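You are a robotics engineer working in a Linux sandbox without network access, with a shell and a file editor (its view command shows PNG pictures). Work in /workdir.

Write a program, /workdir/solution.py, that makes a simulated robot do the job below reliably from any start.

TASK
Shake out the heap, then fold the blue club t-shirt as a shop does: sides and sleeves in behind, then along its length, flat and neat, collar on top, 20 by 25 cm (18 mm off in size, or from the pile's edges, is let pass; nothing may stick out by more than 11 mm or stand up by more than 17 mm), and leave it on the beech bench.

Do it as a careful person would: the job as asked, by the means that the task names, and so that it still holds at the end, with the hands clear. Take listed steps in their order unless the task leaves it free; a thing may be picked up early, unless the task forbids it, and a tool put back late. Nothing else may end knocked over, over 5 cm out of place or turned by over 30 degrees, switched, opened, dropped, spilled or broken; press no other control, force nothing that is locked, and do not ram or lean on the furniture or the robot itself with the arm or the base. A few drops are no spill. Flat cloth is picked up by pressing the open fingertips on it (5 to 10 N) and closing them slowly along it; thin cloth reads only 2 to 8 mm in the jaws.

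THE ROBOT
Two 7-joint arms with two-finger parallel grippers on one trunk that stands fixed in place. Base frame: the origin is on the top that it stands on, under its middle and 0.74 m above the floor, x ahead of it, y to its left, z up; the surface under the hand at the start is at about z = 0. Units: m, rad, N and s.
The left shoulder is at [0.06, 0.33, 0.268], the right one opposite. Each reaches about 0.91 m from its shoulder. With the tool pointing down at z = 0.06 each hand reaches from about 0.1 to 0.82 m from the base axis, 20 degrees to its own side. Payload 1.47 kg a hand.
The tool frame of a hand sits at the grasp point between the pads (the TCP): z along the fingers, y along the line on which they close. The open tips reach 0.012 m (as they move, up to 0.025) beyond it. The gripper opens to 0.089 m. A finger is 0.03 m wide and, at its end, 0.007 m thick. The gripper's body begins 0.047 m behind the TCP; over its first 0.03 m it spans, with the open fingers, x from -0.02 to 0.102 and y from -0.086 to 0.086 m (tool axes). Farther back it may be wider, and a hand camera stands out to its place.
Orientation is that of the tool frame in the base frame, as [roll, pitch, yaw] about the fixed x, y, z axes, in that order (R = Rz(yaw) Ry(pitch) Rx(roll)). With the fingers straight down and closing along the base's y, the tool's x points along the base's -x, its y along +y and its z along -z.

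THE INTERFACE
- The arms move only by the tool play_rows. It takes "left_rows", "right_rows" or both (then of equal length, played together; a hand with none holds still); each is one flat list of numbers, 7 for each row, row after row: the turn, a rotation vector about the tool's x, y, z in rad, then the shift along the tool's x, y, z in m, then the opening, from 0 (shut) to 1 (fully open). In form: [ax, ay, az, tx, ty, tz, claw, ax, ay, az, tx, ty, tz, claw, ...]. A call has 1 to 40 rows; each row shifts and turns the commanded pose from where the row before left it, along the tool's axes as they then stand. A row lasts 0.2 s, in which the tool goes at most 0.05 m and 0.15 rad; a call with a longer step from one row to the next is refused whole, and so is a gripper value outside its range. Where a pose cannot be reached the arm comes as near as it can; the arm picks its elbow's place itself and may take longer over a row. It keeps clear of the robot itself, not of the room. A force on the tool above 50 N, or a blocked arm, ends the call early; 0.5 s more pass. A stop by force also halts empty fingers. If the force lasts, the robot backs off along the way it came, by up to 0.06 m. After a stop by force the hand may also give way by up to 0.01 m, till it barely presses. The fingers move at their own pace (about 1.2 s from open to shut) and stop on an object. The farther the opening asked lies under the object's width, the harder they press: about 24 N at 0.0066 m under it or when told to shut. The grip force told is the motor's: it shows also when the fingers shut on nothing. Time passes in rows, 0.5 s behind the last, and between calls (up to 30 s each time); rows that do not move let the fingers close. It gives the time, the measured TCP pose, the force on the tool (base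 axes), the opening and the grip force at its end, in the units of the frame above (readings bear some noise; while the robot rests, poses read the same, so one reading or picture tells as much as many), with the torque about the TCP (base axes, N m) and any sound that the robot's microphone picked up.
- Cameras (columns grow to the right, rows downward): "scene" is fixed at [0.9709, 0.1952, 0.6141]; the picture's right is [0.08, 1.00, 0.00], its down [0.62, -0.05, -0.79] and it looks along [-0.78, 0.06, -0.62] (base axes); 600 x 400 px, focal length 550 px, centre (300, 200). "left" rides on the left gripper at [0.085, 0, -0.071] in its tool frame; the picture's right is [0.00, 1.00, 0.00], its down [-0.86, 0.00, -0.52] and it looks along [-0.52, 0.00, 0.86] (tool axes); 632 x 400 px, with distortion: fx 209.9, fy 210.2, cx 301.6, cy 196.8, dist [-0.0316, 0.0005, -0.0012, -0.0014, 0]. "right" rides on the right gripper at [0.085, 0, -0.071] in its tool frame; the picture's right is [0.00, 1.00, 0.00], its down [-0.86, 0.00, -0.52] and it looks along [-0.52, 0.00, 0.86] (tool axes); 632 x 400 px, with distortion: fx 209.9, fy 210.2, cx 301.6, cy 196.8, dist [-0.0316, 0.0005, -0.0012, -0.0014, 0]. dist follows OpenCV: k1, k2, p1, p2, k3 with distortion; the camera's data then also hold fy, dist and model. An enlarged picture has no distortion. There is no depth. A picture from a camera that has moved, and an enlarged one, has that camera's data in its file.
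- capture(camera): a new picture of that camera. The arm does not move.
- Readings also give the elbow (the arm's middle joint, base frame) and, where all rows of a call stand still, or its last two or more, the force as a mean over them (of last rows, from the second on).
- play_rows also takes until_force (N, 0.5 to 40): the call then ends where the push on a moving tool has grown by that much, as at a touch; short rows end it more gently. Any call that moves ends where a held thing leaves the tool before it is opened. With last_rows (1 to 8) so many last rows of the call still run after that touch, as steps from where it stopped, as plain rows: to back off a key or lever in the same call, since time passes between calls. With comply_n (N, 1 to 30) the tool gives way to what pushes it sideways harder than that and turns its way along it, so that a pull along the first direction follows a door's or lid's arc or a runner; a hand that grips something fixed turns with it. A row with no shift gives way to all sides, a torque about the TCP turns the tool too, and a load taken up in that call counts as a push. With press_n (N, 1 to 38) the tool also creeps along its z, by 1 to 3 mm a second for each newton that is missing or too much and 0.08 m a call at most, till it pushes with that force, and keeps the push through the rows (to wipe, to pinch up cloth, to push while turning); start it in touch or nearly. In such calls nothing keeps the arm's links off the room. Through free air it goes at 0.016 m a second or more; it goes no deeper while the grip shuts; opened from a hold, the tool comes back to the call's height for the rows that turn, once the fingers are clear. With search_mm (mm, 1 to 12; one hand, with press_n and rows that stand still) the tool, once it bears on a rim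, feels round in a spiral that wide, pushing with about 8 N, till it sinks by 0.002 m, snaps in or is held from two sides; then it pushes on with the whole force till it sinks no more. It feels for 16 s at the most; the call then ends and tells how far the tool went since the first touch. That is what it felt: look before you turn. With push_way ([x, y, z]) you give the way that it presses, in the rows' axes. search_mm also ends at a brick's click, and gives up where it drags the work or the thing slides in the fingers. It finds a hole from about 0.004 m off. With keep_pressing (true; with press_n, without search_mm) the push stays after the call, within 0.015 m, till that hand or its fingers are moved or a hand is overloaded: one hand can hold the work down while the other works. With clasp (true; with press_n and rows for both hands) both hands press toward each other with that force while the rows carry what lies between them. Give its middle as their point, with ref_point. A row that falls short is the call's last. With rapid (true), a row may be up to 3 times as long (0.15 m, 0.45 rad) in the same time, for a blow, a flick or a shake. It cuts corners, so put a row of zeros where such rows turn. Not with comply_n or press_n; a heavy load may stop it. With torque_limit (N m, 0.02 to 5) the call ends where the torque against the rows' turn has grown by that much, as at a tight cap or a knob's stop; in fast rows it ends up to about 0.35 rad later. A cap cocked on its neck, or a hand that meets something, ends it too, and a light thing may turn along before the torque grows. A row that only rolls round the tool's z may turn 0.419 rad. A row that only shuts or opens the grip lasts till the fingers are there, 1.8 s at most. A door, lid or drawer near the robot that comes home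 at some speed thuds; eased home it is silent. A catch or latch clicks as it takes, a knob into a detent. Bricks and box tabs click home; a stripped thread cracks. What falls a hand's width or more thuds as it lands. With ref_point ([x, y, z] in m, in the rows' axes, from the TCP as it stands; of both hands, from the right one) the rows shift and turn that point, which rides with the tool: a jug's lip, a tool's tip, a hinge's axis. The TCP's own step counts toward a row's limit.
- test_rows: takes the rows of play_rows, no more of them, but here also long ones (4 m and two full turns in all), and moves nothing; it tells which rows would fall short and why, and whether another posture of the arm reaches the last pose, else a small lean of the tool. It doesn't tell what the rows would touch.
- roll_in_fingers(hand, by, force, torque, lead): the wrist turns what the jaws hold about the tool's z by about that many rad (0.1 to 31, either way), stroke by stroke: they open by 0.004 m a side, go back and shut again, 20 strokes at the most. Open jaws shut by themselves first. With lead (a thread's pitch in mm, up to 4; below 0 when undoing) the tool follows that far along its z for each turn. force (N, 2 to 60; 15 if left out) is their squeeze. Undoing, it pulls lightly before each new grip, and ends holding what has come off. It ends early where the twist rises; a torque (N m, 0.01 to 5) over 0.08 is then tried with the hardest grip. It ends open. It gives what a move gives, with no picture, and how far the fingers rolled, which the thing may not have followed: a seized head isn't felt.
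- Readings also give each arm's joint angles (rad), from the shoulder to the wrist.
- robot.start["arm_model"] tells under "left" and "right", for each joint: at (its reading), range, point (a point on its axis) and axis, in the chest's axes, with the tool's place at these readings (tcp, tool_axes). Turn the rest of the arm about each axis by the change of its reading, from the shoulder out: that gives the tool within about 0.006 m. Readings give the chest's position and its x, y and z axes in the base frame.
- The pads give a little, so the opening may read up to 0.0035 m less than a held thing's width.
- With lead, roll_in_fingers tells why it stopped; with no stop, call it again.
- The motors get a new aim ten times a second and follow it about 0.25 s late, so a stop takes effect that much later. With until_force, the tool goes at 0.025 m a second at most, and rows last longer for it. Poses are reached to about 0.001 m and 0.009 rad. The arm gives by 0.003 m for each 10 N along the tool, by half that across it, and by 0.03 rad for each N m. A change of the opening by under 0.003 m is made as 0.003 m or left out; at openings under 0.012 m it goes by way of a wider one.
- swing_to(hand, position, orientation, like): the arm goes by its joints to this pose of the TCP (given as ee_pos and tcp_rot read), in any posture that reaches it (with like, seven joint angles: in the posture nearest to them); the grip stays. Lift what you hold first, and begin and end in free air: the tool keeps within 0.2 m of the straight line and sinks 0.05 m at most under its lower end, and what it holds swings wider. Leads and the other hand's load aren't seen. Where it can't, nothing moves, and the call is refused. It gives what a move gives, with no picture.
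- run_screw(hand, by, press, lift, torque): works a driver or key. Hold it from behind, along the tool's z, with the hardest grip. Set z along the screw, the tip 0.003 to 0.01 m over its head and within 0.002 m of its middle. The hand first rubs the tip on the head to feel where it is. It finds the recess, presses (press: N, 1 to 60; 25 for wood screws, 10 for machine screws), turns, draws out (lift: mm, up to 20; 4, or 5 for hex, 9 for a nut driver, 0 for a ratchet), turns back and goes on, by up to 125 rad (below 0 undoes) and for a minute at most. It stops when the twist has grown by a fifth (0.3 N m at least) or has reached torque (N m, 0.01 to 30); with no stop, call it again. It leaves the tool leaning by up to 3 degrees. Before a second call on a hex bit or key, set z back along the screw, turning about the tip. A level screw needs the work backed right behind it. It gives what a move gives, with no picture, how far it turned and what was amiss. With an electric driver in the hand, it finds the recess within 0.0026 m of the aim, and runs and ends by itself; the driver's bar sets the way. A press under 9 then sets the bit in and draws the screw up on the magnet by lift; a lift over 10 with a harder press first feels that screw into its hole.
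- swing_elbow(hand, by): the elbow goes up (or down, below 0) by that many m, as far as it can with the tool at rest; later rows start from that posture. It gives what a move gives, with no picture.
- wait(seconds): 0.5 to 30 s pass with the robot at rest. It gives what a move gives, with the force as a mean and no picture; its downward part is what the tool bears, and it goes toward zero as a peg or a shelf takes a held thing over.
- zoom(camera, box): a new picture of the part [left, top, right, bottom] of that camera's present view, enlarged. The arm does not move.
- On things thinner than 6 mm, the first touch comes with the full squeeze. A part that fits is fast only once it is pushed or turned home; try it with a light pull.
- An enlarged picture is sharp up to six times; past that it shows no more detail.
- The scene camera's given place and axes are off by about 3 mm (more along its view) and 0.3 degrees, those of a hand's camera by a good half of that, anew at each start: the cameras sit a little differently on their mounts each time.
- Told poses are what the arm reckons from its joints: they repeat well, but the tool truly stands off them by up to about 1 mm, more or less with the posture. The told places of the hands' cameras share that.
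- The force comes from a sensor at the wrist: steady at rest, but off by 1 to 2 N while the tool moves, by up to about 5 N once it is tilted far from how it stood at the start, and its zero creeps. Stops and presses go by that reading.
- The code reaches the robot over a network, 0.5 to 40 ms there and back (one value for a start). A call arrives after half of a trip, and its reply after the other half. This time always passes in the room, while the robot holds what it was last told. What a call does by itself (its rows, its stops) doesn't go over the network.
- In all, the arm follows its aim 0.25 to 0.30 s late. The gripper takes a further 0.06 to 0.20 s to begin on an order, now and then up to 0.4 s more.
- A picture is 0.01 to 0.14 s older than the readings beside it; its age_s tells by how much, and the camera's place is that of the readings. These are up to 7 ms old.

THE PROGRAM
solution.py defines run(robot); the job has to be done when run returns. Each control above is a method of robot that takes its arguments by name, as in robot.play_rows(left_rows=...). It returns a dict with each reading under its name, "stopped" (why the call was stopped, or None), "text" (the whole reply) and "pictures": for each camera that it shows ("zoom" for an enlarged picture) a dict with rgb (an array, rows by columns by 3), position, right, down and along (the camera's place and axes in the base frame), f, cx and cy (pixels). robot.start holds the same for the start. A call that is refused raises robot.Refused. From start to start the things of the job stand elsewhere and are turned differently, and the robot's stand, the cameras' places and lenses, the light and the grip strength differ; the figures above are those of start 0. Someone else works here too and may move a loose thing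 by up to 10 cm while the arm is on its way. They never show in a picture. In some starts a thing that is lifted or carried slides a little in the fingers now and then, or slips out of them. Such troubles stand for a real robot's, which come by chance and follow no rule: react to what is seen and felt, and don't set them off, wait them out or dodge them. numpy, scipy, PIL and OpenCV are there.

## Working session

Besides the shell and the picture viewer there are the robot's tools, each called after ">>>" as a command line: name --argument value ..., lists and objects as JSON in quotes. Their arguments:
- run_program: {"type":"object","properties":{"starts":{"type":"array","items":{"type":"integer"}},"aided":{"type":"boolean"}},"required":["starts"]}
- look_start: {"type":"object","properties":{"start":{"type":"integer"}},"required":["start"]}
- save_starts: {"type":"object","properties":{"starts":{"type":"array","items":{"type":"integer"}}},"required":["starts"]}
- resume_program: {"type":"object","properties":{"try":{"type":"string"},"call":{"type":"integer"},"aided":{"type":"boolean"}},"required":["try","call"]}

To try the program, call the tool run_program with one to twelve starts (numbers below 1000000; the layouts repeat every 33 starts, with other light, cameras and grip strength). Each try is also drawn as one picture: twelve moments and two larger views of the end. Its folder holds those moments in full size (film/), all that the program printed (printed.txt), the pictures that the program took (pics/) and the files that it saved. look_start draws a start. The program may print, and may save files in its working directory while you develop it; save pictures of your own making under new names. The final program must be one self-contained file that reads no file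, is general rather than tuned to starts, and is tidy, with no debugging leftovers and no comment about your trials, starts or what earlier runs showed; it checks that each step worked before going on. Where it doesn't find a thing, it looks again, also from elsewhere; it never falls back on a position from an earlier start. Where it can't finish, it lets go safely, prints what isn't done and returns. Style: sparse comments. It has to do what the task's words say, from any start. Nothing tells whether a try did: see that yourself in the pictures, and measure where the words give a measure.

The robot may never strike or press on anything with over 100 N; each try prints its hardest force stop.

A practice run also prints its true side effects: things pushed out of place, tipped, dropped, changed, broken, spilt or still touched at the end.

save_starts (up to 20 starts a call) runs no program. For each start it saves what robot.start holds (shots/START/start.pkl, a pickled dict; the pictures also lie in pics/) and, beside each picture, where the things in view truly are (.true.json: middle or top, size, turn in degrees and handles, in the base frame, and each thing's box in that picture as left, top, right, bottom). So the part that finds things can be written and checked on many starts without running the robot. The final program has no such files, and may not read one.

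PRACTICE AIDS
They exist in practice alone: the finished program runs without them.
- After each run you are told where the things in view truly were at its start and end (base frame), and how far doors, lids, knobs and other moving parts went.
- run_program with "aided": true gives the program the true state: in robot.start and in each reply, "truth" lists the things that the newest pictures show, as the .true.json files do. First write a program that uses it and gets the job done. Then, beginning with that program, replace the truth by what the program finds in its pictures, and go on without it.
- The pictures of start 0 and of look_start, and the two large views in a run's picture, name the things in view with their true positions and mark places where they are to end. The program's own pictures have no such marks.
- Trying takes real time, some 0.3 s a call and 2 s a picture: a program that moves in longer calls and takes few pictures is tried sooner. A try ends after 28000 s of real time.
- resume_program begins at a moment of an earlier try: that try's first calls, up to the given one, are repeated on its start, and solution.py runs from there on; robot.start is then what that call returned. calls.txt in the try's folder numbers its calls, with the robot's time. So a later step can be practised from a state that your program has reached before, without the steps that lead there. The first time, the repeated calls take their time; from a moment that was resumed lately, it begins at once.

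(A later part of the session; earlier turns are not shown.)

```bash
cd /workdir; cat src/c_hold.py
```

```text
OPEN = 0.5           # opening from which a pinch closes
CREST = 0.018        # height of the pinched ridge over the fingertips
WIDTH, LENGTH = 0.2, 0.25
HEM_EDGE, TOP_EDGE = np.array([WIDTH / 2, 0]), np.array([WIDTH / 2, 0.467])
INSET = np.array([0, 0.016])
V = {"nip": 0.03, "lip": 0.006, "wipe": 0.035, "high": 0.0, "loose": 0.2, "wipe1": 0.03}  # dev
Plan = namedtuple("Plan", "cost grips ways")


class Grip:
    """A pinch at xy that raises a ridge along the given direction; the hand drifts by shift as it closes."""

    def __init__(self, xy, ridge, shift=(0, 0), own=None, claw=OPEN):
        self.xy, self.ridge, self.shift, self.own, self.claw = xy, ridge, np.array(shift, float), own, claw


def corner_grip(corner, own=None):
    return Grip(corner.xy - 0.019 * corner.out, corner.out, -0.007 * corner.out, own)


def pinch_poses(bench, grips):
    poses, cost = upright(bench, {h: (g.xy, 0.008, g.ridge) for h, g in grips.items()})
    return {h: lifted(p, claw=grips[h].claw) for h, p in poses.items()}, cost


class Flip:
    """Two pinches on an edge, carried over a fold while the rest stays on the bench."""
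    hem = None

    def __init__(self, edges, toward):
        self.toward, self.nip, self.wipe = toward, V["nip"], V["wipe"]
        self.tucked = V["lip"] + self.nip
        self.grips = [Grip(e + (self.tucked - self.nip / 2) * toward, perp(toward), self.nip / 2 * toward, claw=self.nip / 0.089)
                      for e in edges]
        self.paths = []

    def dealt(self, bench, steps):
        """For both ways of dealing out the hands: the strain at these steps, the grips, and each hand's poses."""
        for order in (HANDS, HANDS[::-1]):
            found = [upright(bench, {h: (g.xy + col(path[i][0]) * self.toward, path[i][1], g.ridge)
                                     for h, g, path in zip(order, self.grips, self.paths)}) for i in steps]
            yield Plan(sum(f[1] for f in found), dict(zip(order, self.grips)), {h: [f[0][h] for f in found] for h in HANDS})

    def strain(self, bench):
        return np.min([plan.cost for plan in self.dealt(bench, self.telling)], 0)

    def plans(self, bench):
        steps = range(len(self.paths[0]))
        found = sorted(self.dealt(bench, steps), key=lambda plan: plan.cost)
        for plan, hand in itertools.product(found, HANDS):
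            plan.ways[hand][0] = lifted(plan.ways[hand][0], claw=plan.grips[hand].claw)
        return [plan for plan in found if plan.cost < 0.08 * len(steps)]


class SecondSide(Flip):
    """The side that still lies open goes over the fold line, by its hem corner and its sleeve."""
    kind, telling = "second", (0, -1)

    def __init__(self, edges, fold, toward):
        super().__init__(edges, toward)
        for edge, low in zip(edges, (0.012 + V["high"], 0.018 + V["high"])):
            radius = dot(fold - edge, toward) - self.tucked
            arc = ((0.4, 0.45), (1, 0.85), (1.6, 0.5), (2, 0))
            self.paths.append([(0, 0.008)] + [(self.nip / 2 + x * radius, z * radius + low * x / 2) for x, z in arc])


class HalfFold(Flip):
    """The shoulders rise, drawing the hem along behind them, and go down on the hem."""
    kind, telling = "half", (0, 2, -1)
    rise, slide = 0.23, 0.14

    def __init__(self, edges, hem, collar, toward):
        super().__init__(edges, toward)
        base = (edges[0] + edges[1]) / 2 + self.tucked * toward
        self.hem = hem - self.slide * toward
        end = dot(self.hem - base, toward) - dot(base - collar, toward)
        upper, low = dot(hem - collar, toward) / 2 - dot(base - collar, toward), 0.024 + V["high"]
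        path = [(0, 0.1), (0, self.rise), (end - upper, upper), (end - 0.45 * upper, 0.55 * upper + low / 2),
                (end - 0.03, low + 0.03), (end, low)]
        self.paths = [[(0, 0.008)] + [(self.nip / 2 + x, z) for x, z in path]] * 2


class Cone:
    """One pinch to hang the shirt from."""
    kind = "cone"

    def __init__(self, hand, grip):
        self.hand, self.grips = hand, {hand: grip}
        self.sort = self.kind, hand

    def plans(self, bench):
        return plan_cone(bench, self.hand, HANDS)


class Hold:
    """Two pinches and how the cloth is to be laid down, in (toward the left hand, behind the hands)."""
    taut, shakes, wipe, sides = True, 2, 0.0, (1, -1)

    def __init__(self, left, right):
        self.grips = {"left": left, "right": right}
        self.line = left.xy - right.xy
        self.span = norm(self.line)

    def plans(self, bench):
        return plan_lay(bench, self)


class BlindHold(Hold):
    """By two corners of unknown kind."""
    kind = sort = "blind"

    def __init__(self, left, right):
        super().__init__(left, right)
        self.span = min(self.span + 0.02, 0.54)
        self.drop = np.interp(self.span, (0.32, 0.5), (0.43, 0.32))
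        self.path = trailing(self.drop, 0.07)
        self.cloth = [(x * np.interp(b, (0, 1), (self.span / 2 + 0.02, 0.15)), b * self.drop, 1 - 0.5 * b)
                      for x in (-1, -0.5, 0, 0.5, 1) for b in (0, 0.33, 0.67, 1)]

    def look_ahead(self, places):
        for s in (1, -1):
            ends = [placed(places, s * self.span / 2, 0), placed(places, -s * 0.1, 0.25)]
            places.cost += 0.6 * pinch_strain(places.bench, *ends[::s], unit(ends[0] - ends[1]))


class SideHold(Hold):
    """By the hem and the shoulder of one side, to lay the shirt front up with the other side trailing flat.

    With swap it is laid so that the hands can change ends for the next hold."""
    kind, front, drag = "side", True, 0.08

    def __init__(self, left, right, tee, swap=False):
        super().__init__(left, right)
        self.span, self.middle = norm(left.own - right.own), (left.own + right.own) / 2
        across = unit(left.own - right.own)
        self.axes = np.array([across, perp(across) * np.sign(across[1])])
        self.collar_hand = HANDS[bool(across[1] < 0) != swap]
        self.path = trailing(self.local(TEE)[:, 1].max(), self.drag)
        body = [(u, v, 0.7) for u in (-0.177, -0.09, 0, 0.12) for v in (0, 0.12, 0.24, 0.35, 0.47)]
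        sleeve = [(-u, v, 0.4) for u, v in (CUFF, SLEEVE, (0.22, 0.4))]
        self.cloth = [(*self.local((u, v)), weight) for u, v, weight in body + sleeve]
        same_face = np.sign(dot(perp(-tee.right), self.line))
        self.sides = [int(same_face if tee.front == self.front else -same_face)]
        self.site = self.collar_hand, -self.sides[0] if swap else self.sides[0]
        self.sort = self.site, swap

    def local(self, uv):
        return (np.array(uv) - self.middle) @ self.axes.T - [0, CREST]

    def laid(self, place):
        """The shirt as it will lie, with the trailing side as its right."""
        hem, up, right = (placed(place, *self.local(uv)) for uv in ((0, 0), (0, 1), (-1, 0)))
        return Tee(hem, up - hem, right - hem, self.front)

    def look_ahead(self, places):
        tee = self.laid(places)
        ends = [tee.at(TOP_EDGE - INSET), tee.at(HEM_EDGE + INSET)]
        places.cost += 3 * pinch_strain(places.bench, *ends[::SIDE[self.collar_hand]], tee.up)


class FirstSide(SideHold):
    """By the ends of a fold line, to lay the shirt front down with that side lying folded on its back."""
    kind, taut, shakes, wipe, front, drag = "first", False, 1, 0.03, False, 0.06

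    def __init__(self, left, right, tee):
        super().__init__(left, right, tee)
        self.span = norm(self.line) + 0.003
        self.path[-1] = (0, 0.01)
        self.wipe = V["wipe1"]  # dev

    def look_ahead(self, places):
        bench, tee = places.bench, self.laid(places)
        for failed in bench.shunned:
            places.cost += 0.05 * np.exp(-((norm(tee.hem - failed.hem) + 0.3 * norm(tee.up - failed.up)) / 0.06) ** 2)
        edges = [tee.at(HEM + [0, 0.02]), tee.at(SLEEVE)]
        places.cost += 1.5 * SecondSide(edges, tee.at(HEM_EDGE), -tee.right).strain(bench)
        places.keep(1000)
        tee = self.laid(places)
        half = HalfFold([tee.at((u, 0.473)) for u in (-0.08, 0.08)], tee.hem, tee.at((0, COLLAR[1])), -tee.up)
        places.cost += 1.5 * half.strain(bench)
        if bench.tub_home:
            pile = [half.hem + tee.turned((u, v)) for u in (-0.1, 0, 0.1) for v in (0, 0.12, 0.24)]
            places.cost += 2 * over(-0.01, beyond_tub(np.array(pile) - bench.tub_home[0], bench.tub_home[1])).max(0)


def fold_sites(bench):
    """What the whole fold would cost, for each hand at the collar and each way of laying the first side."""
    costs = {}
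    for hand, s in itertools.product(HANDS, (1, -1)):
        tee = Tee(np.zeros(2), np.array([0, 1.0]), np.array([s, 0.0]), True)
        ends = [Grip(tee.at(own), tee.up, own=own) for own in (TOP_EDGE - INSET, HEM_EDGE + INSET)]
        hold = FirstSide(*ends[::SIDE[hand]], tee)
        costs[hold.site] = plan_lay(bench, hold)[0].cost
    note("SITES", {k: round(float(v), 3) for k, v in costs.items()})  # dev
    return costs


def edge_anchor(shape, tee, own):
    """How surely the seen outline runs along the flat shirt's hem or shoulder at own, and a pinch there."""
    part = np.argsort(norm(TEE_RING - own))[:7]
    weight, seen = tee.match(shape, part, 0.016)
    up = np.array([0, 1 if own[1] > 0.2 else -1])
    out = tee.turned(up)
    point = tee.at(own) + out * np.median(dot(seen - tee.at(TEE_RING[part]), out))
    return np.mean(weight), Grip(point - INSET[1] * out, out, own=own - INSET * up)


def corner_anchor(shape, tee, own):
    """How well a seen corner matches that one of the flat shirt, and a pinch there."""
    out = unit(own - [0, 0.2])

    def match(corner):
        return np.exp(-(norm(corner.xy - tee.at(own)) / 0.085) ** 2 - (1 - dot(corner.out, tee.turned(out))) ** 2 / 0.3)

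    corner = max(shape.corners, key=match)
    return match(corner), corner_grip(corner, own - 0.019 * out)


def side_anchors(shape, tee):
    """The likeliest pinches at the hem and at the shoulder of the shirt's right side, as (sureness, grip)."""
    def best(anchors, shares):
        return sorted(((share * sure, grip) for (sure, grip), share in zip(anchors, shares)), key=lambda a: -a[0])[:2]

    hem = [edge_anchor(shape, tee, np.array([u, 0])) for u in (0.075, 0.1, 0.125, 0.15)] + [corner_anchor(shape, tee, HEM)]
    top = [edge_anchor(shape, tee, np.array([u, np.interp(u, (0.066, SEAM[0], SLEEVE[0]), (0.478, SEAM[1], SLEEVE[1]))]))
           for u in (0.075, 0.1, 0.135, 0.18)] + [corner_anchor(shape, tee, SLEEVE)]
    return best(hem, (0.8, 1, 0.97, 0.9, 0.85)), best(top, (0.85, 1, 0.95, 0.75, 0.45))


def flat_side(shape, tee):
    """The outline fitted to the hem, side and shoulder on its right, and how well the worst of them fits."""
    u, v = TEE_RING.T
    stretches = ((v < 0.002) & (u > -0.03), (np.abs(u - HEM[0]) < 0.002) & (v < 0.27), (v > 0.43) & (u > -0.03) & (u < 0.18))
    snug = tee.snug(shape, np.any(stretches, 0), (0.02, 0.015, 0.01, 0.008, 0.008))
    fits = [snug.match(shape, part, 0.008)[0].mean() for part in stretches]
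    note("  flat side", np.array(fits))  # dev
    return snug, min(fits)


def first_sides(shape, tee):
    """The holds at the fold line of the right side, if that side lies flat and square."""
    tee, fit = flat_side(shape, tee)
    sure, grips = zip(*(edge_anchor(shape, tee, own) for own in (HEM_EDGE, TOP_EDGE)))
    note("  fold line", fit, np.array(sure))  # dev
    return [FirstSide(*grips[::s], tee) for s in (1, -1) if fit > 0.5 and min(sure) > 0.75]


def second_side(shape, tee):
    """The fold of the open side, if the first side lies straight and the open one flat."""
    tee, fit = flat_side(shape, tee)
    own, out = tee.own(shape.outline), shape.out @ np.array([tee.right, tee.up]).T
    folded = own[(own[:, 0] < -0.05) & (own[:, 1] > 0.03) & (own[:, 1] < 0.43)]
    if fit < 0.4 or len(folded) < 100:
        return None
    slope, offset = np.polyfit(folded[:, 1], folded[:, 0], 1)
    wavy = np.abs(folded[:, 0] - offset - slope * folded[:, 1]).max()
    ends = offset + slope * np.array([0, TOP_EDGE[1]])
    spill = -TEE_GRID.at(TEE_DEPTH, own).min()
    sleeve = np.argmax(own[:, 0] - 0.5 * np.abs(own[:, 1] - SLEEVE[1]))
    note("FIRST", fit, wavy, ends, spill, own[sleeve])  # dev
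    if wavy > 0.02 or np.abs(ends + WIDTH / 2).max() > 0.028 or own[sleeve, 0] < 0.2:
        return None
    side = own[(out[:, 0] > 0.7) & (own[:, 0] > 0.13) & (np.abs(own[:, 1] - 0.03) < 0.02), 0]
    edges = [tee.at((np.median(side) if len(side) else HEM[0], 0.02)), shape.outline[sleeve] - 0.004 * tee.right]
    toward = -unit(tee.turned((1, -slope)))
    return SecondSide(edges, tee.at((offset, 0)) - (WIDTH + 0.004) * toward, toward)


def half_fold(shape, up):
    """The fold along the length, if the side folds have left a neat strip."""
    box = Box(shape, up)
    own = box.outline
    note("STRIP", box.size, box.proud, box.filled, [np.round([own[m, 0].min(), own[m, 0].max()], 3).tolist() for m in (np.abs(own[:, 1] - v) < 0.02 for v in (-0.2, -0.1, 0, 0.1, 0.19)) if m.any()])  # dev
    if abs(box.size[0] - WIDTH) > 0.03 or box.size[1] < 0.44 or max(box.proud[0], box.proud[2]) > 0.025:
        return None
    top = own[own[:, 1] > box.size[1] / 2 - 0.06]
    sides = own[np.abs(own[:, 1] - box.size[1] / 2 + 0.055) < 0.015, 0]
    edges = [box.at(u, top[np.argsort(np.abs(top[:, 0] - u))[:5], 1].max()) for u in (sides.min() + 0.02, sides.max() - 0.02)]
    return HalfFold(edges, box.at(0, -box.size[1] / 2), box.at(0, top[:, 1].max()), -box.up)
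```

```bash
cd /workdir; cat src/d_ops.py
```

```text
PRESS = 7
EMPTY = 0.0007       # jaws narrower than this hold nothing
# Poses of the left hand from which the bench is viewed; the right hand mirrors them.
SURVEYS = np.array([[pose((0.3, 0.15), 0.48, 0, (0.28, 0), 1), pose((0.42, 0.27), 0.48, 0, (0.45, 0), 1),
                     pose((0.28, 0.59), 0.46, 0.5, (0.1, 0.15), 1)],
                    [pose((0.36, 0.42), 0.48, 0.3, (0.4, 0.2), 1), pose((0.32, 0.2), 0.48, 0, (0, 0), 1),
                     pose((0.45, 0.15), 0.42, -0.4, (0.5, -0.2), 1)]])


def resting(hand, turn=0.25):
    return pose(SHOULDER[hand] + 0.36 * way(turn * SIDE[hand]), 0.33, turn * SIDE[hand], claw=1)


def hovers(poses):
    """Poses in free air over those given, drawn apart if they are close."""
    line = poses["left"][:2] - poses["right"][:2] if len(poses) == 2 else np.zeros(2)
    found = {}
    for hand, p in poses.items():
        xy, z = p[:2] + SIDE[hand] * unit(line) * over(0.34, norm(line)) / 2, max(p[2], CLEAR_Z)
        out = unit(xy - SHOULDER[hand])
        found[hand] = pose(xy, z, p[3], p[4:6] + out * dot(airborne(hand, xy, z)[4:6] - p[4:6], out), p[6])
    return found


def part(ways, index):
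    return {h: w[index] for h, w in ways.items()}


class Handler:
    """Looks at the shirt, picks it up and puts it down."""

    def __init__(self, robot):
        self.arms = Arms(robot)
        self.bench, self.spot, self.held, self.barred = None, None, [], set()

    def survey(self):
        """Maps the bench and finds the shirt on it, from further places if need be."""
        pics = []
        for views in SURVEYS:
            for p in views:
                self.go({h: p * [1, s, 1, s, 1, s, 1] for h, s in SIDE.items()})
                pics += [self.arms.picture(h) for h in HANDS]
            try:
                self.bench = Bench(pics, self.bench)
            except Trouble:
                continue
            self.spot = self.bench.grid.points()[self.bench.shirt].mean(0)
            return
        raise Stuck("the shirt is not to be seen on the bench")

    def view(self, hand):
        out = self.spot - SHOULDER[hand]
        xy = SHOULDER[hand] + unit(out) * np.clip(norm(out) - 0.03, 0.34, 0.52)
        if norm(xy) < 0.24:
            xy = np.array([np.sqrt(0.24 ** 2 - xy[1] ** 2), xy[1]])
        sight = self.spot - xy - 0.06 * unit(out)
        lean = 0.3 * unit(out) + unit(sight) * np.arctan2(norm(sight), 0.63)
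        self.go({other(hand): resting(other(hand)), hand: pose(xy, 0.51, heading(out), lean, 1)})
        return self.arms.picture(hand)

    def go(self, goals):
        travel = self.arms.travel
        return travel(goals) or travel({h: resting(h) for h in HANDS}) and travel(goals)

    def look(self):
        """Views the whole shirt from above with one hand, the other standing aside."""
        arms, grid = self.arms, Grid(*WORLD, 0.004)
        if self.spot is None:
            self.survey()
        for _ in range(3):
            hand = min(HANDS, key=lambda h: abs(norm(self.spot - SHOULDER[h]) - 0.47))
            whole, self.spot = self.view(hand), None
            found = Shape.find(whole, grid)
            xy, near = grid.points()[found], morph(found, cv2.MORPH_DILATE, 3)
            self.spot = (xy.min(0) + xy.max(0)) / 2
            cut = near & (sample(past_fingers(whole), grid.pixels(whole)) == 0)
            if cut.sum() < 8:
                break
            note("  cut off", cut.sum())  # dev
            self.spot += 0.05 * unit(grid.points()[cut].mean(0) - self.spot)
        pixels = grid.pixels(whole)[near]
        low, size, tile = pixels.min(0), np.ptp(pixels, axis=0), np.array([142, 90])
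        count = np.ceil((size - 6) / (tile - 6)).astype(int)
        tiles = []
        for index in np.ndindex(*count):
            corner = low + size / 2 - tile / 2 + (index - (count - 1) / 2) * (tile - 6)
            corner = np.clip(corner, 0, np.array(whole["rgb"].shape[1::-1]) - tile)
            if ((pixels > corner + 3) & (pixels < corner + tile - 3)).all(1).any():
                tiles.append(arms.zoom(hand, [*corner, *(corner + tile)]))
        shape = Shape(whole, tiles)
        self.looks = getattr(self, "looks", 0) + 1  # dev
        pickle.dump((whole, tiles, getattr(arms, "truth", None)), open(f"look{self.looks:02d}.pkl", "wb"))  # dev
        note("LOOK", self.looks, arms.state["clock"], hand, "area", shape.area, [{k: v for k, v in t.items() if k in ("lies_open", "top_z", "own_corners", "neck") or k == "centre" and "tub" in t["name"]} for t in getattr(arms, "truth", [])])  # dev
        if self.bench.tub_moved([whole, arms.picture(other(hand))]):
            self.survey()
        return shape

    def poise(self, ways):
        """Takes the hands over their first poses; gives the ways as the arms can go them from there, or None."""
        for turned in turn_wrists(self.bench, ways)[:2]:
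            goals = {h: resting(h, 0.9) for h in HANDS if h not in turned} | hovers(part(turned, 0))
            key = np.round([*goals.values(), *part(turned, -1).values()], 2).tobytes()
            if key not in self.barred and self.go(goals) and self.arms.can({h: [lifted(w[0], w[0][2] + 0.04), *w] for h, w in turned.items()}):
                return turned
            self.barred.add(key)

    def pinch(self, poses, grips):
        arms = self.arms
        arms.move({h: [lifted(p, p[2] + 0.04), p] for h, p in poses.items()})
        count = 1 + int(max(norm(g.shift) for g in grips.values()) / 0.0072)
        paths = {}
        for hand, grip in grips.items():
            p = arms.pose(hand)
            paths[hand] = [p] * 4 + [pose(p[:2] + t * grip.shift, p[2], p[3], p[4:6], (1 - t) * p[6])
                                     for t in np.linspace(0, 1, count + 1)[1:]]
        arms.play(paths, press_n=PRESS)
        self.check_hold(grips)

    def check_hold(self, hands):
        if min(self.arms.gap(h) for h in hands) < EMPTY:
            raise Trouble("the fingers are empty")

    def release(self, hands, wipe=np.zeros(2), claw=OPEN):
        """Opens the fingers, drawing them along wipe so that the pinched ridge lies down, and lifts them clear."""
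        ways = {}
        for hand in hands:
            p = self.arms.pose(hand)
            z = max(p[2], 0.025 * norm(p[4:6]) + 0.006)
            ways[hand] = [pose(p[:2] + t * wipe, z, p[3], p[4:6], claw) for t in ((0.1, 0.3, 0.65, 1) if wipe.any() else (0,))]
            ways[hand] += [lifted(ways[hand][-1], z + rise, max(claw, OPEN)) for rise in (0.02, 0.06)]
        clear = hovers(part(ways, -1))
        self.arms.move({h: w + [clear[h]] for h, w in ways.items()})

    def shake(self, ways, count):
        paths = self.arms.paths(ways, 0.08, 0.3)
        for path in paths.values():
            top = path[-1]
            low = lifted(top, top[2] - 0.09)
            path += [top] + [low, low, top, top] * count
        self.arms.play(paths, rapid=True)

    @staticmethod
    def cone_way(hand, start, place):
        yaw = heading(place.trail) + np.pi * round((start[3] - heading(place.trail)) / np.pi)
        shaken = placed(place, 0, 0.35)
        toward = shaken - start[:2]
        points = [start, airborne(hand, start[:2] + unit(toward) * min(0.1, norm(toward)), max(start[2], 0.25), start[3]),
                  airborne(hand, shaken, CONE + 0.04, yaw)]
        return points + [airborne(hand, placed(place, 0, behind), z, yaw) for behind, z in CONE_PATH]

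    def lay_cone(self, hand, points):
        self.shake({hand: points[1:3]}, 2)
        self.check_hold([hand])
        self.arms.move({hand: points[3:]}, 0.06)
        self.release([hand])
        self.spot, self.held = (points[3][:2] + points[-1][:2]) / 2, [points[-1][:2]]

    def cone(self, hold, place):
        """Lifts the shirt by one point, shakes it out and trails it along the bench; False if out of reach."""
        (hand, start), = pinch_poses(self.bench, hold.grips)[0].items()
        ways = self.poise({hand: self.cone_way(hand, start, place)})
        if ways:
            self.pinch(part(ways, 0), hold.grips)
            self.lay_cone(hand, ways[hand])
        return bool(ways)

    @staticmethod
    def carry_ways(hold, place, starts, width):
        """The hands' ways from their pinches: up, over to where the cloth is shaken, and down along the hold's path."""
        top, turn = hold.path[0][1], wrap(heading(place.across) - heading(hold.line))
        middle, shaken = (starts["left"][:2] + starts["right"][:2]) / 2, placed(place, 0, top / 2)
        steps = [(middle + share * (shaken - middle), z, share) for share, z in ((0.05, top / 2), (0.45, top + 0.02), (1, top + 0.04))]
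        steps += [(placed(place, 0, behind), z, 1) for behind, z in hold.path]
        ways = {h: [p] for h, p in starts.items()}
        for (centre, z, share), hand in itertools.product(steps, HANDS):
            xy = centre + SIDE[hand] * width / 2 * way(heading(hold.line) + turn * share)
            p = airborne(hand, xy, z, starts[hand][3] + turn * share)
            ways[hand].append(lifted(p, max(z, 0.005 + 0.025 * norm(p[4:6]))))
        return ways

    def carry(self, hold, place):
        """Lifts the shirt by two points, shakes it out and lays it down at the place; False if out of reach."""
        arms, starts = self.arms, pinch_poses(self.bench, hold.grips)[0]
        reached = self.poise(self.carry_ways(hold, place, starts, hold.span))
        if not reached:
            return False

        def spanning(width):
            ways = self.carry_ways(hold, place, starts, width)
            return {h: [np.r_[p[:3], q[3], p[4:]] for p, q in zip(ways[h], reached[h])] for h in HANDS}

        self.pinch(part(reached, 0), hold.grips)
        width = min(hold.span, norm(hold.line)) - 0.015 if hold.taut else hold.span
        arms.move(part(spanning(width), slice(1, 4)), 0.08 if hold.taut else 0.045)
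        if hold.taut:
            apart = place.across * (hold.span + 0.07 - width) / 2
            arms.move({h: [arms.pose(h) + np.r_[SIDE[h] * apart, np.zeros(5)]] for h in HANDS}, 0.005, until_force=2.5)
            width = norm(arms.pose("left")[:2] - arms.pose("right")[:2]) - 0.016
            note("  taut", hold.span, norm(hold.line), width + 0.016)  # dev
        ways = spanning(width)
        self.shake(part(ways, slice(3, 4)), hold.shakes)
        self.check_hold(HANDS)
        arms.picture("scene")  # dev
        arms.move({h: [w[4], *w[4:]] for h, w in ways.items()}, 0.045 if hold.taut else 0.035)
        if not hold.taut: [arms.picture(c) for c in ("scene", "left", "right")]  # dev
        self.release(HANDS, -hold.wipe * place.trail)
        self.spot, self.held = placed(place, 0, hold.path[0][1] / 2), [w[-1][:2] for w in ways.values()]
        return True

    def flip(self, fold, plan):
        """Carries an edge over its fold; False if out of reach."""
        arms, ways = self.arms, self.poise(plan.ways)
        if not ways:
            return False
        self.pinch(part(ways, 0), plan.grips)
        [arms.picture(c) for c in ("left", "right")]  # dev
        ways = {h: [lifted(p, claw=0) for p in w[1:]] for h, w in ways.items()}
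        if fold.hem is not None:
            arms.move(part(ways, slice(3)), 0.025)
            self.check_hold(HANDS)
            arms.picture("scene")  # dev
            offsets = [d for d in (hem_offset(arms.picture(h), fold.hem, fold.toward) for h in HANDS) if d is not None]
            shift = np.r_[np.mean(offsets or [0]) * fold.toward, np.zeros(5)]
            ways = {h: [p + shift for p in w[3:]] for h, w in ways.items()}
        arms.move(ways, 0.025)
        self.check_hold(HANDS)
        [arms.picture(c) for c in ("scene", "left", "right")]  # dev
        self.release(HANDS, fold.wipe * fold.toward, V["loose"])
        self.spot, self.held = self.spot + 0.1 * fold.toward, []
        return True

    def slide_tub(self, worth):
        """Slides the tub by its wall to the free place that is worth most, and maps the bench anew."""
        arms, goals = self.arms, self.bench.tub_places()
        if not len(goals):
            return
        plans = []
        for cost, hand, first, last in plan_tub(self.bench, goals):
            cost = cost - worth(goals)
            plans.append((cost.min(), hand, [lifted(first, claw=0.6), last[cost.argmin()]]))
        for cost, hand, points in sorted(plans, key=lambda plan: plan[0])[:5]:
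            note("  slide", cost, hand, *points)  # dev
            ways = self.poise({hand: points})
            if not ways:
                continue
            first, last = ways[hand]
            if not self.bench.tub_moved([arms.picture(h) for h in HANDS]) and not arms.move({hand: [lifted(first, 0.11)]}):
                if not arms.move({hand: [first]}, 0.01, until_force=5):
                    arms.play({hand: [lifted(first, claw=0)]})
                    self.check_hold([hand])
                    arms.move({hand: [last]}, 0.025)
                self.release([hand], claw=0.6)
            break
        self.survey()

    def recover(self):
        """Puts down whatever is still held, and takes the hands clear."""
        arms = self.arms
        holding = [h for h in HANDS if arms.claw[h] < 0.1 and arms.gap(h) > EMPTY and arms.pose(h)[2] > 0.12]
        keeper = max(holding, key=arms.gap, default=None)
        try:
            self.release([h for h in HANDS if h != keeper])
            if keeper:
                arms.travel({other(keeper): resting(other(keeper), 0.9)})
                for place in plan_cone(self.bench, keeper, HANDS):
                    points = self.cone_way(keeper, arms.pose(keeper), place)
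                    if max(knock(self.bench, p) for p in points[1:]) < 0.01 and arms.can({keeper: points[1:]}):
                        return self.lay_cone(keeper, points)
                arms.move({keeper: [airborne(keeper, WORK_SPOT, z, arms.pose(keeper)[3]) for z in (0.45, 0.12)]})
                self.release([keeper])
        except (Trouble, arms.robot.Refused) as trouble:
            note("recover:", str(trouble))  # dev
            arms.open_hands()
```

```bash
cd /workdir; cat src/c_plan.py; cat src/e_main.py
```

```text
def arm_points(hand, p):
    """Points along an arm whose hand is at p, and how far that pose is beyond its ease, in metres."""
    shoulder, tip, tilt = np.r_[SHOULDER[hand], SHOULDER_Z], p[..., :3], col(norm(p[..., 4:6]))
    back = np.concatenate([-unit(p[..., 4:6]) * np.sin(tilt), np.cos(tilt)], -1)
    top = tip + 0.272 * back
    out = unit((top - shoulder) * [1, 1, 0])
    wrist = top - 0.076 * unit(out - col(dot(out, back)) * back)
    span = norm(wrist - shoulder)
    rise = np.arcsin(unit(wrist - shoulder)[..., 2]) + np.arccos(np.clip((span ** 2 - 0.0344) / (0.596 * span), -1, 1))
    elbow = shoulder + 0.298 * (col(np.cos(rise)) * out + col(np.sin(rise)) * UP)
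    points = np.stack([elbow + (wrist - elbow) * t for t in (0, 0.35, 0.7, 1)] + [tip + back * t for t in (0.29, 0.19, 0.1)], -2)
    flat = points[..., :2]
    return points, (1.5 * over(span, ARM) + 0.4 * over(0.275, span) + over(0.2, span) + over(-0.08, elbow[..., 0])
                    + over(0.12, norm(flat).min(-1)) + over(0.2, norm(flat - SHOULDER[other(hand)]).min(-1)))


def strain(bench, poses):
    """How far the hands at these poses lack reach or room, in metres."""
    total, arms = 0, []
    for hand, p in poses.items():
        points, own = arm_points(hand, p)
        xy = p[..., :2]
        low = 2 * over(0.08, bench.air(xy - 0.09 * p[..., 4:6])) + 2 * over(0.035, bench.room(xy))
        total = total + own + over(0.12, bench.wall(xy)) + (p[..., 2] < 0.06) * low
        arms.append(points)
    if len(arms) == 2:
        total = total + over(0.135, norm(arms[0][..., None, :] - arms[1][..., None, :, :]).min((-1, -2)))
    return total


def upright(bench, spots):
    """Poses at (xy, z, ridge) for each hand, leaning only along the ridge so that both fingers are level; their strain."""
    tilts = np.array([0, 0.2, -0.2, 0.4, -0.4])
    poses, cost = {}, 0
    for axis, (hand, (xy, z, ridge)) in enumerate(spots.items()):
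        tilt = tilts.reshape([-1 if k == axis else 1 for k in range(1 + np.ndim(xy))])
        poses[hand] = pose(xy, z, heading(ridge), col(tilt) * ridge)
        cost = cost + 0.012 * np.abs(tilt)
    cost = cost + strain(bench, poses)
    rest = cost.shape[2:]
    best = (*np.unravel_index(cost.reshape(-1, *rest).argmin(0), cost.shape[:2]), *np.indices(rest))
    return {h: np.broadcast_to(p, (*cost.shape, 7))[best] for h, p in poses.items()}, cost[best]


def pinch_strain(bench, left, right, ridge):
    return upright(bench, {"left": (left, 0, ridge), "right": (right, 0, ridge)})[1]


HAND_OUTLINE = np.array([(0.105, 0.025), (0.105, -0.025), (0.06, 0), (0.035, 0.075), (0.035, -0.075), (0, 0.075),
                         (0, -0.075), (-0.03, 0.07), (-0.03, -0.07), (-0.04, 0.03), (-0.04, -0.03)])
HAND_SPINE = np.array([(0, -0.05), (0, -0.025), (0, 0), (0, 0.025), (0, 0.05), (0.025, 0), (0.05, 0), (0.075, 0)])


def on_hand(p, points):
    return p[:2] - 0.09 * p[4:6] + points @ np.array([way(p[3]), perp(way(p[3]))])


def knock(bench, p):
    outline = on_hand(p, HAND_OUTLINE)
    return over(0.03, bench.wall(outline)).max() + (p[2] < 0.06) * over(0.012, bench.air(outline)).max()


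def hands_apart(p, q):
    return norm(on_hand(p, HAND_SPINE)[:, None] - on_hand(q, HAND_SPINE)).min() - 0.07


def turn_wrists(bench, ways):
    """The ways again, with each hand at a half turn that keeps its wrist in range and its camera clear; best first."""
    options = {}
    for hand, points in ways.items():
        options[hand] = []
        for half in range(-4, 5):
            turned = np.array(points) + [0, 0, 0, half * np.pi, 0, 0, 0]
            out = heading(turned[:, :2] - SHOULDER[hand])
            twist = np.abs(turned[:, 3] - out)
            turned[:, 3] = np.clip(turned[:, 3], out - WRIST_TURN, out + WRIST_TURN)
            worst = max(knock(bench, p) for p in turned)
            if twist[0] <= WRIST_TURN and worst < 0.012:
                cost = 3 * worst + 0.04 * over(twist.max(), WRIST_TURN) + 0.004 * over(twist.max(), 1.6)
                options[hand].append((cost, list(turned)))
    found = []
    for choice in itertools.product(*options.values()):
        costs, points = zip(*choice)
        gap = min(map(hands_apart, *points)) if len(points) == 2 else 1
        if gap > 0.012:
            found.append((sum(costs) + 0.3 * over(0.09, gap), dict(zip(ways, points))))
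    return [ways for _, ways in sorted(found, key=lambda f: f[0])]


WORK_SPOT = np.array([0.45, 0.0])
Place = namedtuple("Place", "cost middle trail across")


def placed(place, across, behind):
    return place.middle + across * place.across + behind * place.trail


class Places:
    """Every place and turn at which cloth might be laid, to be costed all at once."""

    def __init__(self, bench, sides):
        self.bench = bench
        xy = Grid((0.1, -0.6), (0.75, 0.65), 0.015).points().reshape(-1, 2)
        xy = xy[bench.room(xy) > 0.02]
        trails = way(np.radians(np.arange(0, 360, 6)))
        i, j, k = np.indices((len(xy), len(trails), len(sides))).reshape(3, -1)
        self.middle, self.trail = xy[i], trails[j]
        self.across = perp(self.trail) * col(sides)[k]
        self.cost = 0.02 * norm(placed(self, 0, 0.14) - WORK_SPOT)

    def need_reach(self, hand, across, behind):
        xy = placed(self, across, behind)
        reach = norm(xy - SHOULDER[hand])
        self.cost += over(reach, 0.73) + over(0.27, reach) + over(0.035, self.bench.room(xy))

    def need_room(self, points):
        for across, behind, weight in points:
            room = self.bench.room(placed(self, across, behind))
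            self.cost += weight * (over(0.012, room) + 0.03 * over(0.05, room))

    def need_path(self, offsets, path):
        for behind, z in path:
            self.cost += strain(self.bench, {h: airborne(h, placed(self, a, behind), z) for h, a in offsets.items()})

    def keep(self, count):
        chosen = np.argsort(self.cost)[:count]
        self.middle, self.trail, self.across, self.cost = (
            v[chosen] for v in (self.middle, self.trail, self.across, self.cost))

    def ranked(self, count):
        """The cheapest places, each well apart from those before it."""
        cost, found = self.cost.copy(), []
        for _ in range(count):
            i = np.argmin(cost)
            found.append(Place(self.cost[i], self.middle[i], self.trail[i], self.across[i]))
            cost[(norm(self.middle - self.middle[i]) < 0.025) & (dot(self.trail, self.trail[i]) > 0.98)] = np.inf
        return [place for place in found if place.cost < found[0].cost + 0.08]


def trailing(drop, drag=0.08):
    """The hands' way, as (behind their last place, height), that lays hanging cloth out behind them."""
    return [(drop + drag + 0.02, drop + 0.03), (drop + 0.4 * drag - 0.12, drop - 0.12), (0.04, 0.035), (0, 0.014)]


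CONE = 0.55
CONE_PATH = trailing(CONE, 0.06)


def plan_cone(bench, hand, takers):
    """Where one hand should trail the hanging shirt out, so that one of the takers reaches its head, the other hand its tail."""
    places = Places(bench, [1])
    places.need_reach(hand, 0, 0)
    places.keep(50000)
    places.need_room([(a, b, 1) for a, b in ((0, 0.13), (0.06, 0.25), (-0.06, 0.25), (0.08, 0.42), (-0.08, 0.42), (0, CONE))])
    places.keep(15000)
    places.need_path({hand: 0}, CONE_PATH)
    places.keep(3000)
    ends = [placed(places, 0, 0), placed(places, 0, CONE - 0.03)]
    places.cost += np.min([pinch_strain(bench, *ends[::SIDE[h]], places.trail) for h in takers], 0)
    return places.ranked(3)


def plan_lay(bench, hold):
    """Places for laying down what two hands hold, cheapest first."""
    places = Places(bench, hold.sides)
    offsets = {h: SIDE[h] * hold.span / 2 for h in HANDS}
    for hand, across in offsets.items():
        places.need_reach(hand, across, 0)
    places.keep(25000)
    places.need_room(hold.cloth)
    places.keep(8000)
    places.need_path(offsets, hold.path)
    places.keep(2500)
    hold.look_ahead(places)
    return places.ranked(5)


def plan_tub(bench, goals):
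    """Ways for one hand to slide the tub by its wall to each goal, as (strain, hand, first pose, last pose)."""
    middle, turn = bench.tub
    for hand, k, aside in itertools.product(HANDS, range(4), (-0.05, 0, 0.05)):
        out = way(turn + k * np.pi / 2)
        wall = TUB[k % 2] / 2 * out + aside * perp(out)
        first, last = (pose(xy + wall, TUB_Z - 0.024, heading(perp(out))) for xy in (middle, goals))
        cost = sum(strain(bench, {hand: first + (last - first) * t}) for t in (0, 0.5, 1))
        yield cost + 0.1 * abs(aside), hand, first, last


CRAMPED = 0.06       # cost of the best folding site beyond which the tub is in the way
MOST_MOVES = 45


class Folder(Handler):
    """Decides from each look what to do next."""

    def __init__(self, robot):
        super().__init__(robot)
        self.sites, self.tee, self.done, self.failed, self.slides = None, None, [None], [], 0

    def survey(self):
        super().survey()
        self.sites = None

    def make_room(self):
        """Finds where the folds can be made, sliding the tub aside if there is no such place."""
        while self.sites is None:
            self.sites = fold_sites(self.bench)
            bench = self.bench
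            home = bench.tub_home or bench.tub
            if min(self.sites.values()) > CRAMPED and bench.tub and norm(bench.tub[0] - home[0]) < 0.04 and self.slides < 3:
                self.slides, bench.tub_home = self.slides + 1, home
                self.slide_tub(lambda xy: dot(xy, unit(home[0] - WORK_SPOT)))

    def restore_tub(self):
        for _ in range(4):
            home = self.bench and self.bench.tub_home
            if not home:
                return True
            try:
                self.survey()
                if self.bench.tub and norm(self.bench.tub[0] - home[0]) < 0.035:
                    return True
                if self.bench.tub:
                    self.slide_tub(lambda xy: -10 * norm(xy - home[0]))
            except (Trouble, self.arms.robot.Refused) as trouble:
                note("TROUBLE", str(trouble))  # dev
                self.recover()
        return False

    def repeats(self, kind):
        return len(list(itertools.takewhile(lambda k: k == kind, self.done[::-1])))

    def detour(self, site):
        """What folding at this site costs over the best one, counted in moves."""
        return 30 * (self.sites[site] - min(self.sites.values()))

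    def identify(self, shape):
        """How the shirt lies, if that can be told."""
        if self.done[-1] in ("first", "second"):
            tee = self.tee.snug(shape)
            tee.rate(shape)
            note("  expected", tee.score, tee.spill, tee.front)  # dev
            if tee.spill < 0.006:
                return tee
        if self.done[-1] not in ("cone", None) and shape.area > 0.07:
            tee = recognise(shape)
            note("  tee", tee.score, tee.front, tee.printed * 1e3)  # dev
            if tee.score > 0.6:
                return tee

    def folds(self, shape, tee):
        """The folds that the shirt is ready for."""
        if self.done[-1] == "second":
            yield half_fold(shape, self.tee.up)
        elif self.done[-1] == "first" and tee:
            yield second_side(shape, self.tee)
        if tee and tee.front:
            holds = [hold for side in (tee, tee.other_side()) for hold in first_sides(shape, side)]
            for hold in sorted(holds, key=lambda hold: self.sites[hold.site]):
                note("  first", hold.site, self.detour(hold.site), float(pinch_poses(self.bench, hold.grips)[1]))  # dev
                if self.detour(hold.site) < 1.2 and pinch_poses(self.bench, hold.grips)[1] < 0.07:
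                    yield hold

    def side_holds(self, shape, tee):
        """Holds by one side, each with the number of moves that the job is then likely to take."""
        doubt = np.interp(tee.score, (0.6, 0.85), (1, 0)) * (self.done[-1] not in ("first", "second"))
        for side in (tee, tee.other_side()):
            for (a, hem), (b, top) in itertools.product(*side_anchors(shape, side)):
                for pair, swap in itertools.product(((hem, top), (top, hem)), (False, True)):
                    hold = SideHold(*pair, side, swap)
                    hand, turn = hold.site
                    ahead = min(self.detour((hand, turn)), 1 + self.detour((hand, -turn)), 2.5)
                    if min(a, b) > 0.25:
                        yield 4 + ahead + doubt + 2 * (1 - min(a, b)) + 0.5 * (1 - max(a, b)) + 0.7 * over(self.repeats("side"), 2), hold

    def blind_holds(self, shape):
        """Holds by corners, the farther from where the shirt last hung the better."""
        corners, held = shape.corners, self.held
        if len(held) == 2:
            depths = [abs(dot(c.xy - held[0], perp(unit(held[0] - held[1])))) for c in corners]
        else:
            depths = [norm(c.xy - (held[0] if held else shape.middle)) for c in corners]
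        ends = [min(corners, key=lambda c: norm(c.xy - xy)) for xy in held]
        for corner, depth in zip(corners, depths):
            stale = 1 - (depth / max(depths)) ** 3 * np.interp(corner.turn, (0.6, 1.5), (0.7, 1))
            for hand in HANDS:
                yield 6.5 + stale, Cone(hand, corner_grip(corner))
            for end, s in itertools.product(ends, (1, -1)):
                span = norm(corner.xy - end.xy)
                if len(held) == 1:
                    moves = 5.3 + np.interp(span, (0.3, 0.4, 0.5), (9, 2.2, 0))
                else:
                    moves = 5.9 + np.interp(span, (0.15, 0.28, 0.38, 0.5), (9, 0, 0, 0.3)) + 20 * over(0.17, depth) + 0.4 * (self.repeats("blind") - 1)
                if moves < 8:
                    yield moves + 2 * stale, BlindHold(*(corner_grip(c) for c in (corner, end)[::s]))

    def spreads(self, shape, tee):
        """The holds that may open the shirt further, most promising first."""
        queue, laying = [], {}
        for moves, hold in [*self.blind_holds(shape), *(self.side_holds(shape, tee) if tee else ())]:
            cost = pinch_poses(self.bench, hold.grips)[1]
            tried = sum(norm(g.xy - xy) < 0.015 for g in hold.grips.values() for xy in self.failed)
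            if cost < (0.25 if hold.kind == "cone" else 0.1):
                queue.append((moves + 15 * cost + 0.6 * tried, hold))
        while queue:
            queue.sort(key=lambda option: option[0] + 6 * laying.get(option[1].sort, 0))
            hold = queue[0][1]
            if hold.sort in laying:
                note("  option", hold.sort, float(queue[0][0]), float(laying[hold.sort]), *[x for g in hold.grips.values() for x in (g.xy, g.own)])  # dev
                yield queue.pop(0)[1]
            else:
                laying[hold.sort] = hold.plans(self.bench)[0].cost
                note("    planned", hold.sort, float(queue[0][0]), float(laying[hold.sort]))  # dev

    def act(self, shape):
        """Makes the best move that the arms can reach."""
        V.update({k: v[RNG.integers(len(v))] for k, v in VARIANTS.items()})  # dev
        tee = self.identify(shape)
        for hold in itertools.islice(itertools.chain(filter(None, self.folds(shape, tee)), self.spreads(shape, tee)), 16):
            make = self.flip if isinstance(hold, Flip) else self.cone if isinstance(hold, Cone) else self.carry
            for plan in hold.plans(self.bench)[:3]:
                note("  try", hold.kind, float(plan.cost), *(plan[1:] if isinstance(plan, Place) else [x for w in plan.ways.values() for x in (w[0], w[-1])]))  # dev
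                try:
                    if not make(hold, plan):
                        continue
                except Trouble:
                    self.failed += [g.xy for g in getattr(plan, "grips", hold.grips).values()]
                    raise
                note("DID", hold.kind, self.arms.state["clock"], V if hold.kind in ("first", "second", "half") else "")  # dev
                if hold.kind == "first":
                    self.tee = hold.laid(plan)
                self.done, self.failed = self.done + [hold.kind], []
                return
            if isinstance(hold, Flip):
                self.bench.shunned.append(self.tee)
                self.sites = fold_sites(self.bench)
        raise Trouble("no part of the shirt is within reach")

    def finished(self, shape):
        box = Box(shape, -self.tee.up)
        note("PILE", box.size, box.proud, box.filled, len(shape.orange), len(shape.white))  # dev
        return np.abs(box.size - [WIDTH, LENGTH]).max() < 0.016 and box.proud.max() < 0.01 and len(shape.orange) > 20

    def side_views(self):  # dev
        pic = self.arms.picture("scene")  # dev
        c = np.clip(project(pic, np.r_[self.spot, 0]), (105, 70), (495, 330))  # dev
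        self.arms.zoom("scene", [*(c - (105, 70)), *(c + (105, 70))])  # dev

    def work(self):
        for _ in range(MOST_MOVES):
            try:
                if self.bench is None:
                    self.survey()
                self.make_room()
                shape = self.look()
                self.make_room()
                if self.done[-1] in ("first", "second", "half"): self.side_views()  # dev
                if self.done[-1] == "half" and self.finished(shape):
                    note("GOOD")  # dev
                    if not AGAIN or time.time() - T0 > LIMIT - 1500:  # dev
                        return True
                if time.time() - T0 > LIMIT + 900 * (self.done[-1] in ("first", "second")): break  # dev
                self.act(shape)
            except (Trouble, self.arms.robot.Refused) as trouble:
                note("TROUBLE", str(trouble))  # dev
                self.recover()
        return False


LIMIT, AGAIN = 4500, True  # dev
VARIANTS = {"nip": (0.022, 0.03, 0.04), "wipe": (0.02, 0.04), "high": (0, 0.008), "loose": (0.2, 0.4), "wipe1": (0.025, 0.04)}  # dev
def run(robot):
    global RNG; RNG = np.random.default_rng(int(abs(robot.start["pictures"]["scene"]["position"][0]) * 1e5))  # dev
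    folder = Folder(robot)
    try:
        if not folder.work():
            print("Not done: the shirt is not folded neatly.")
        if not folder.restore_tub():
            print("Not done: the tub is not back in its place.")
    except Stuck as stuck:
        print(f"Not done: {stuck}.")
```

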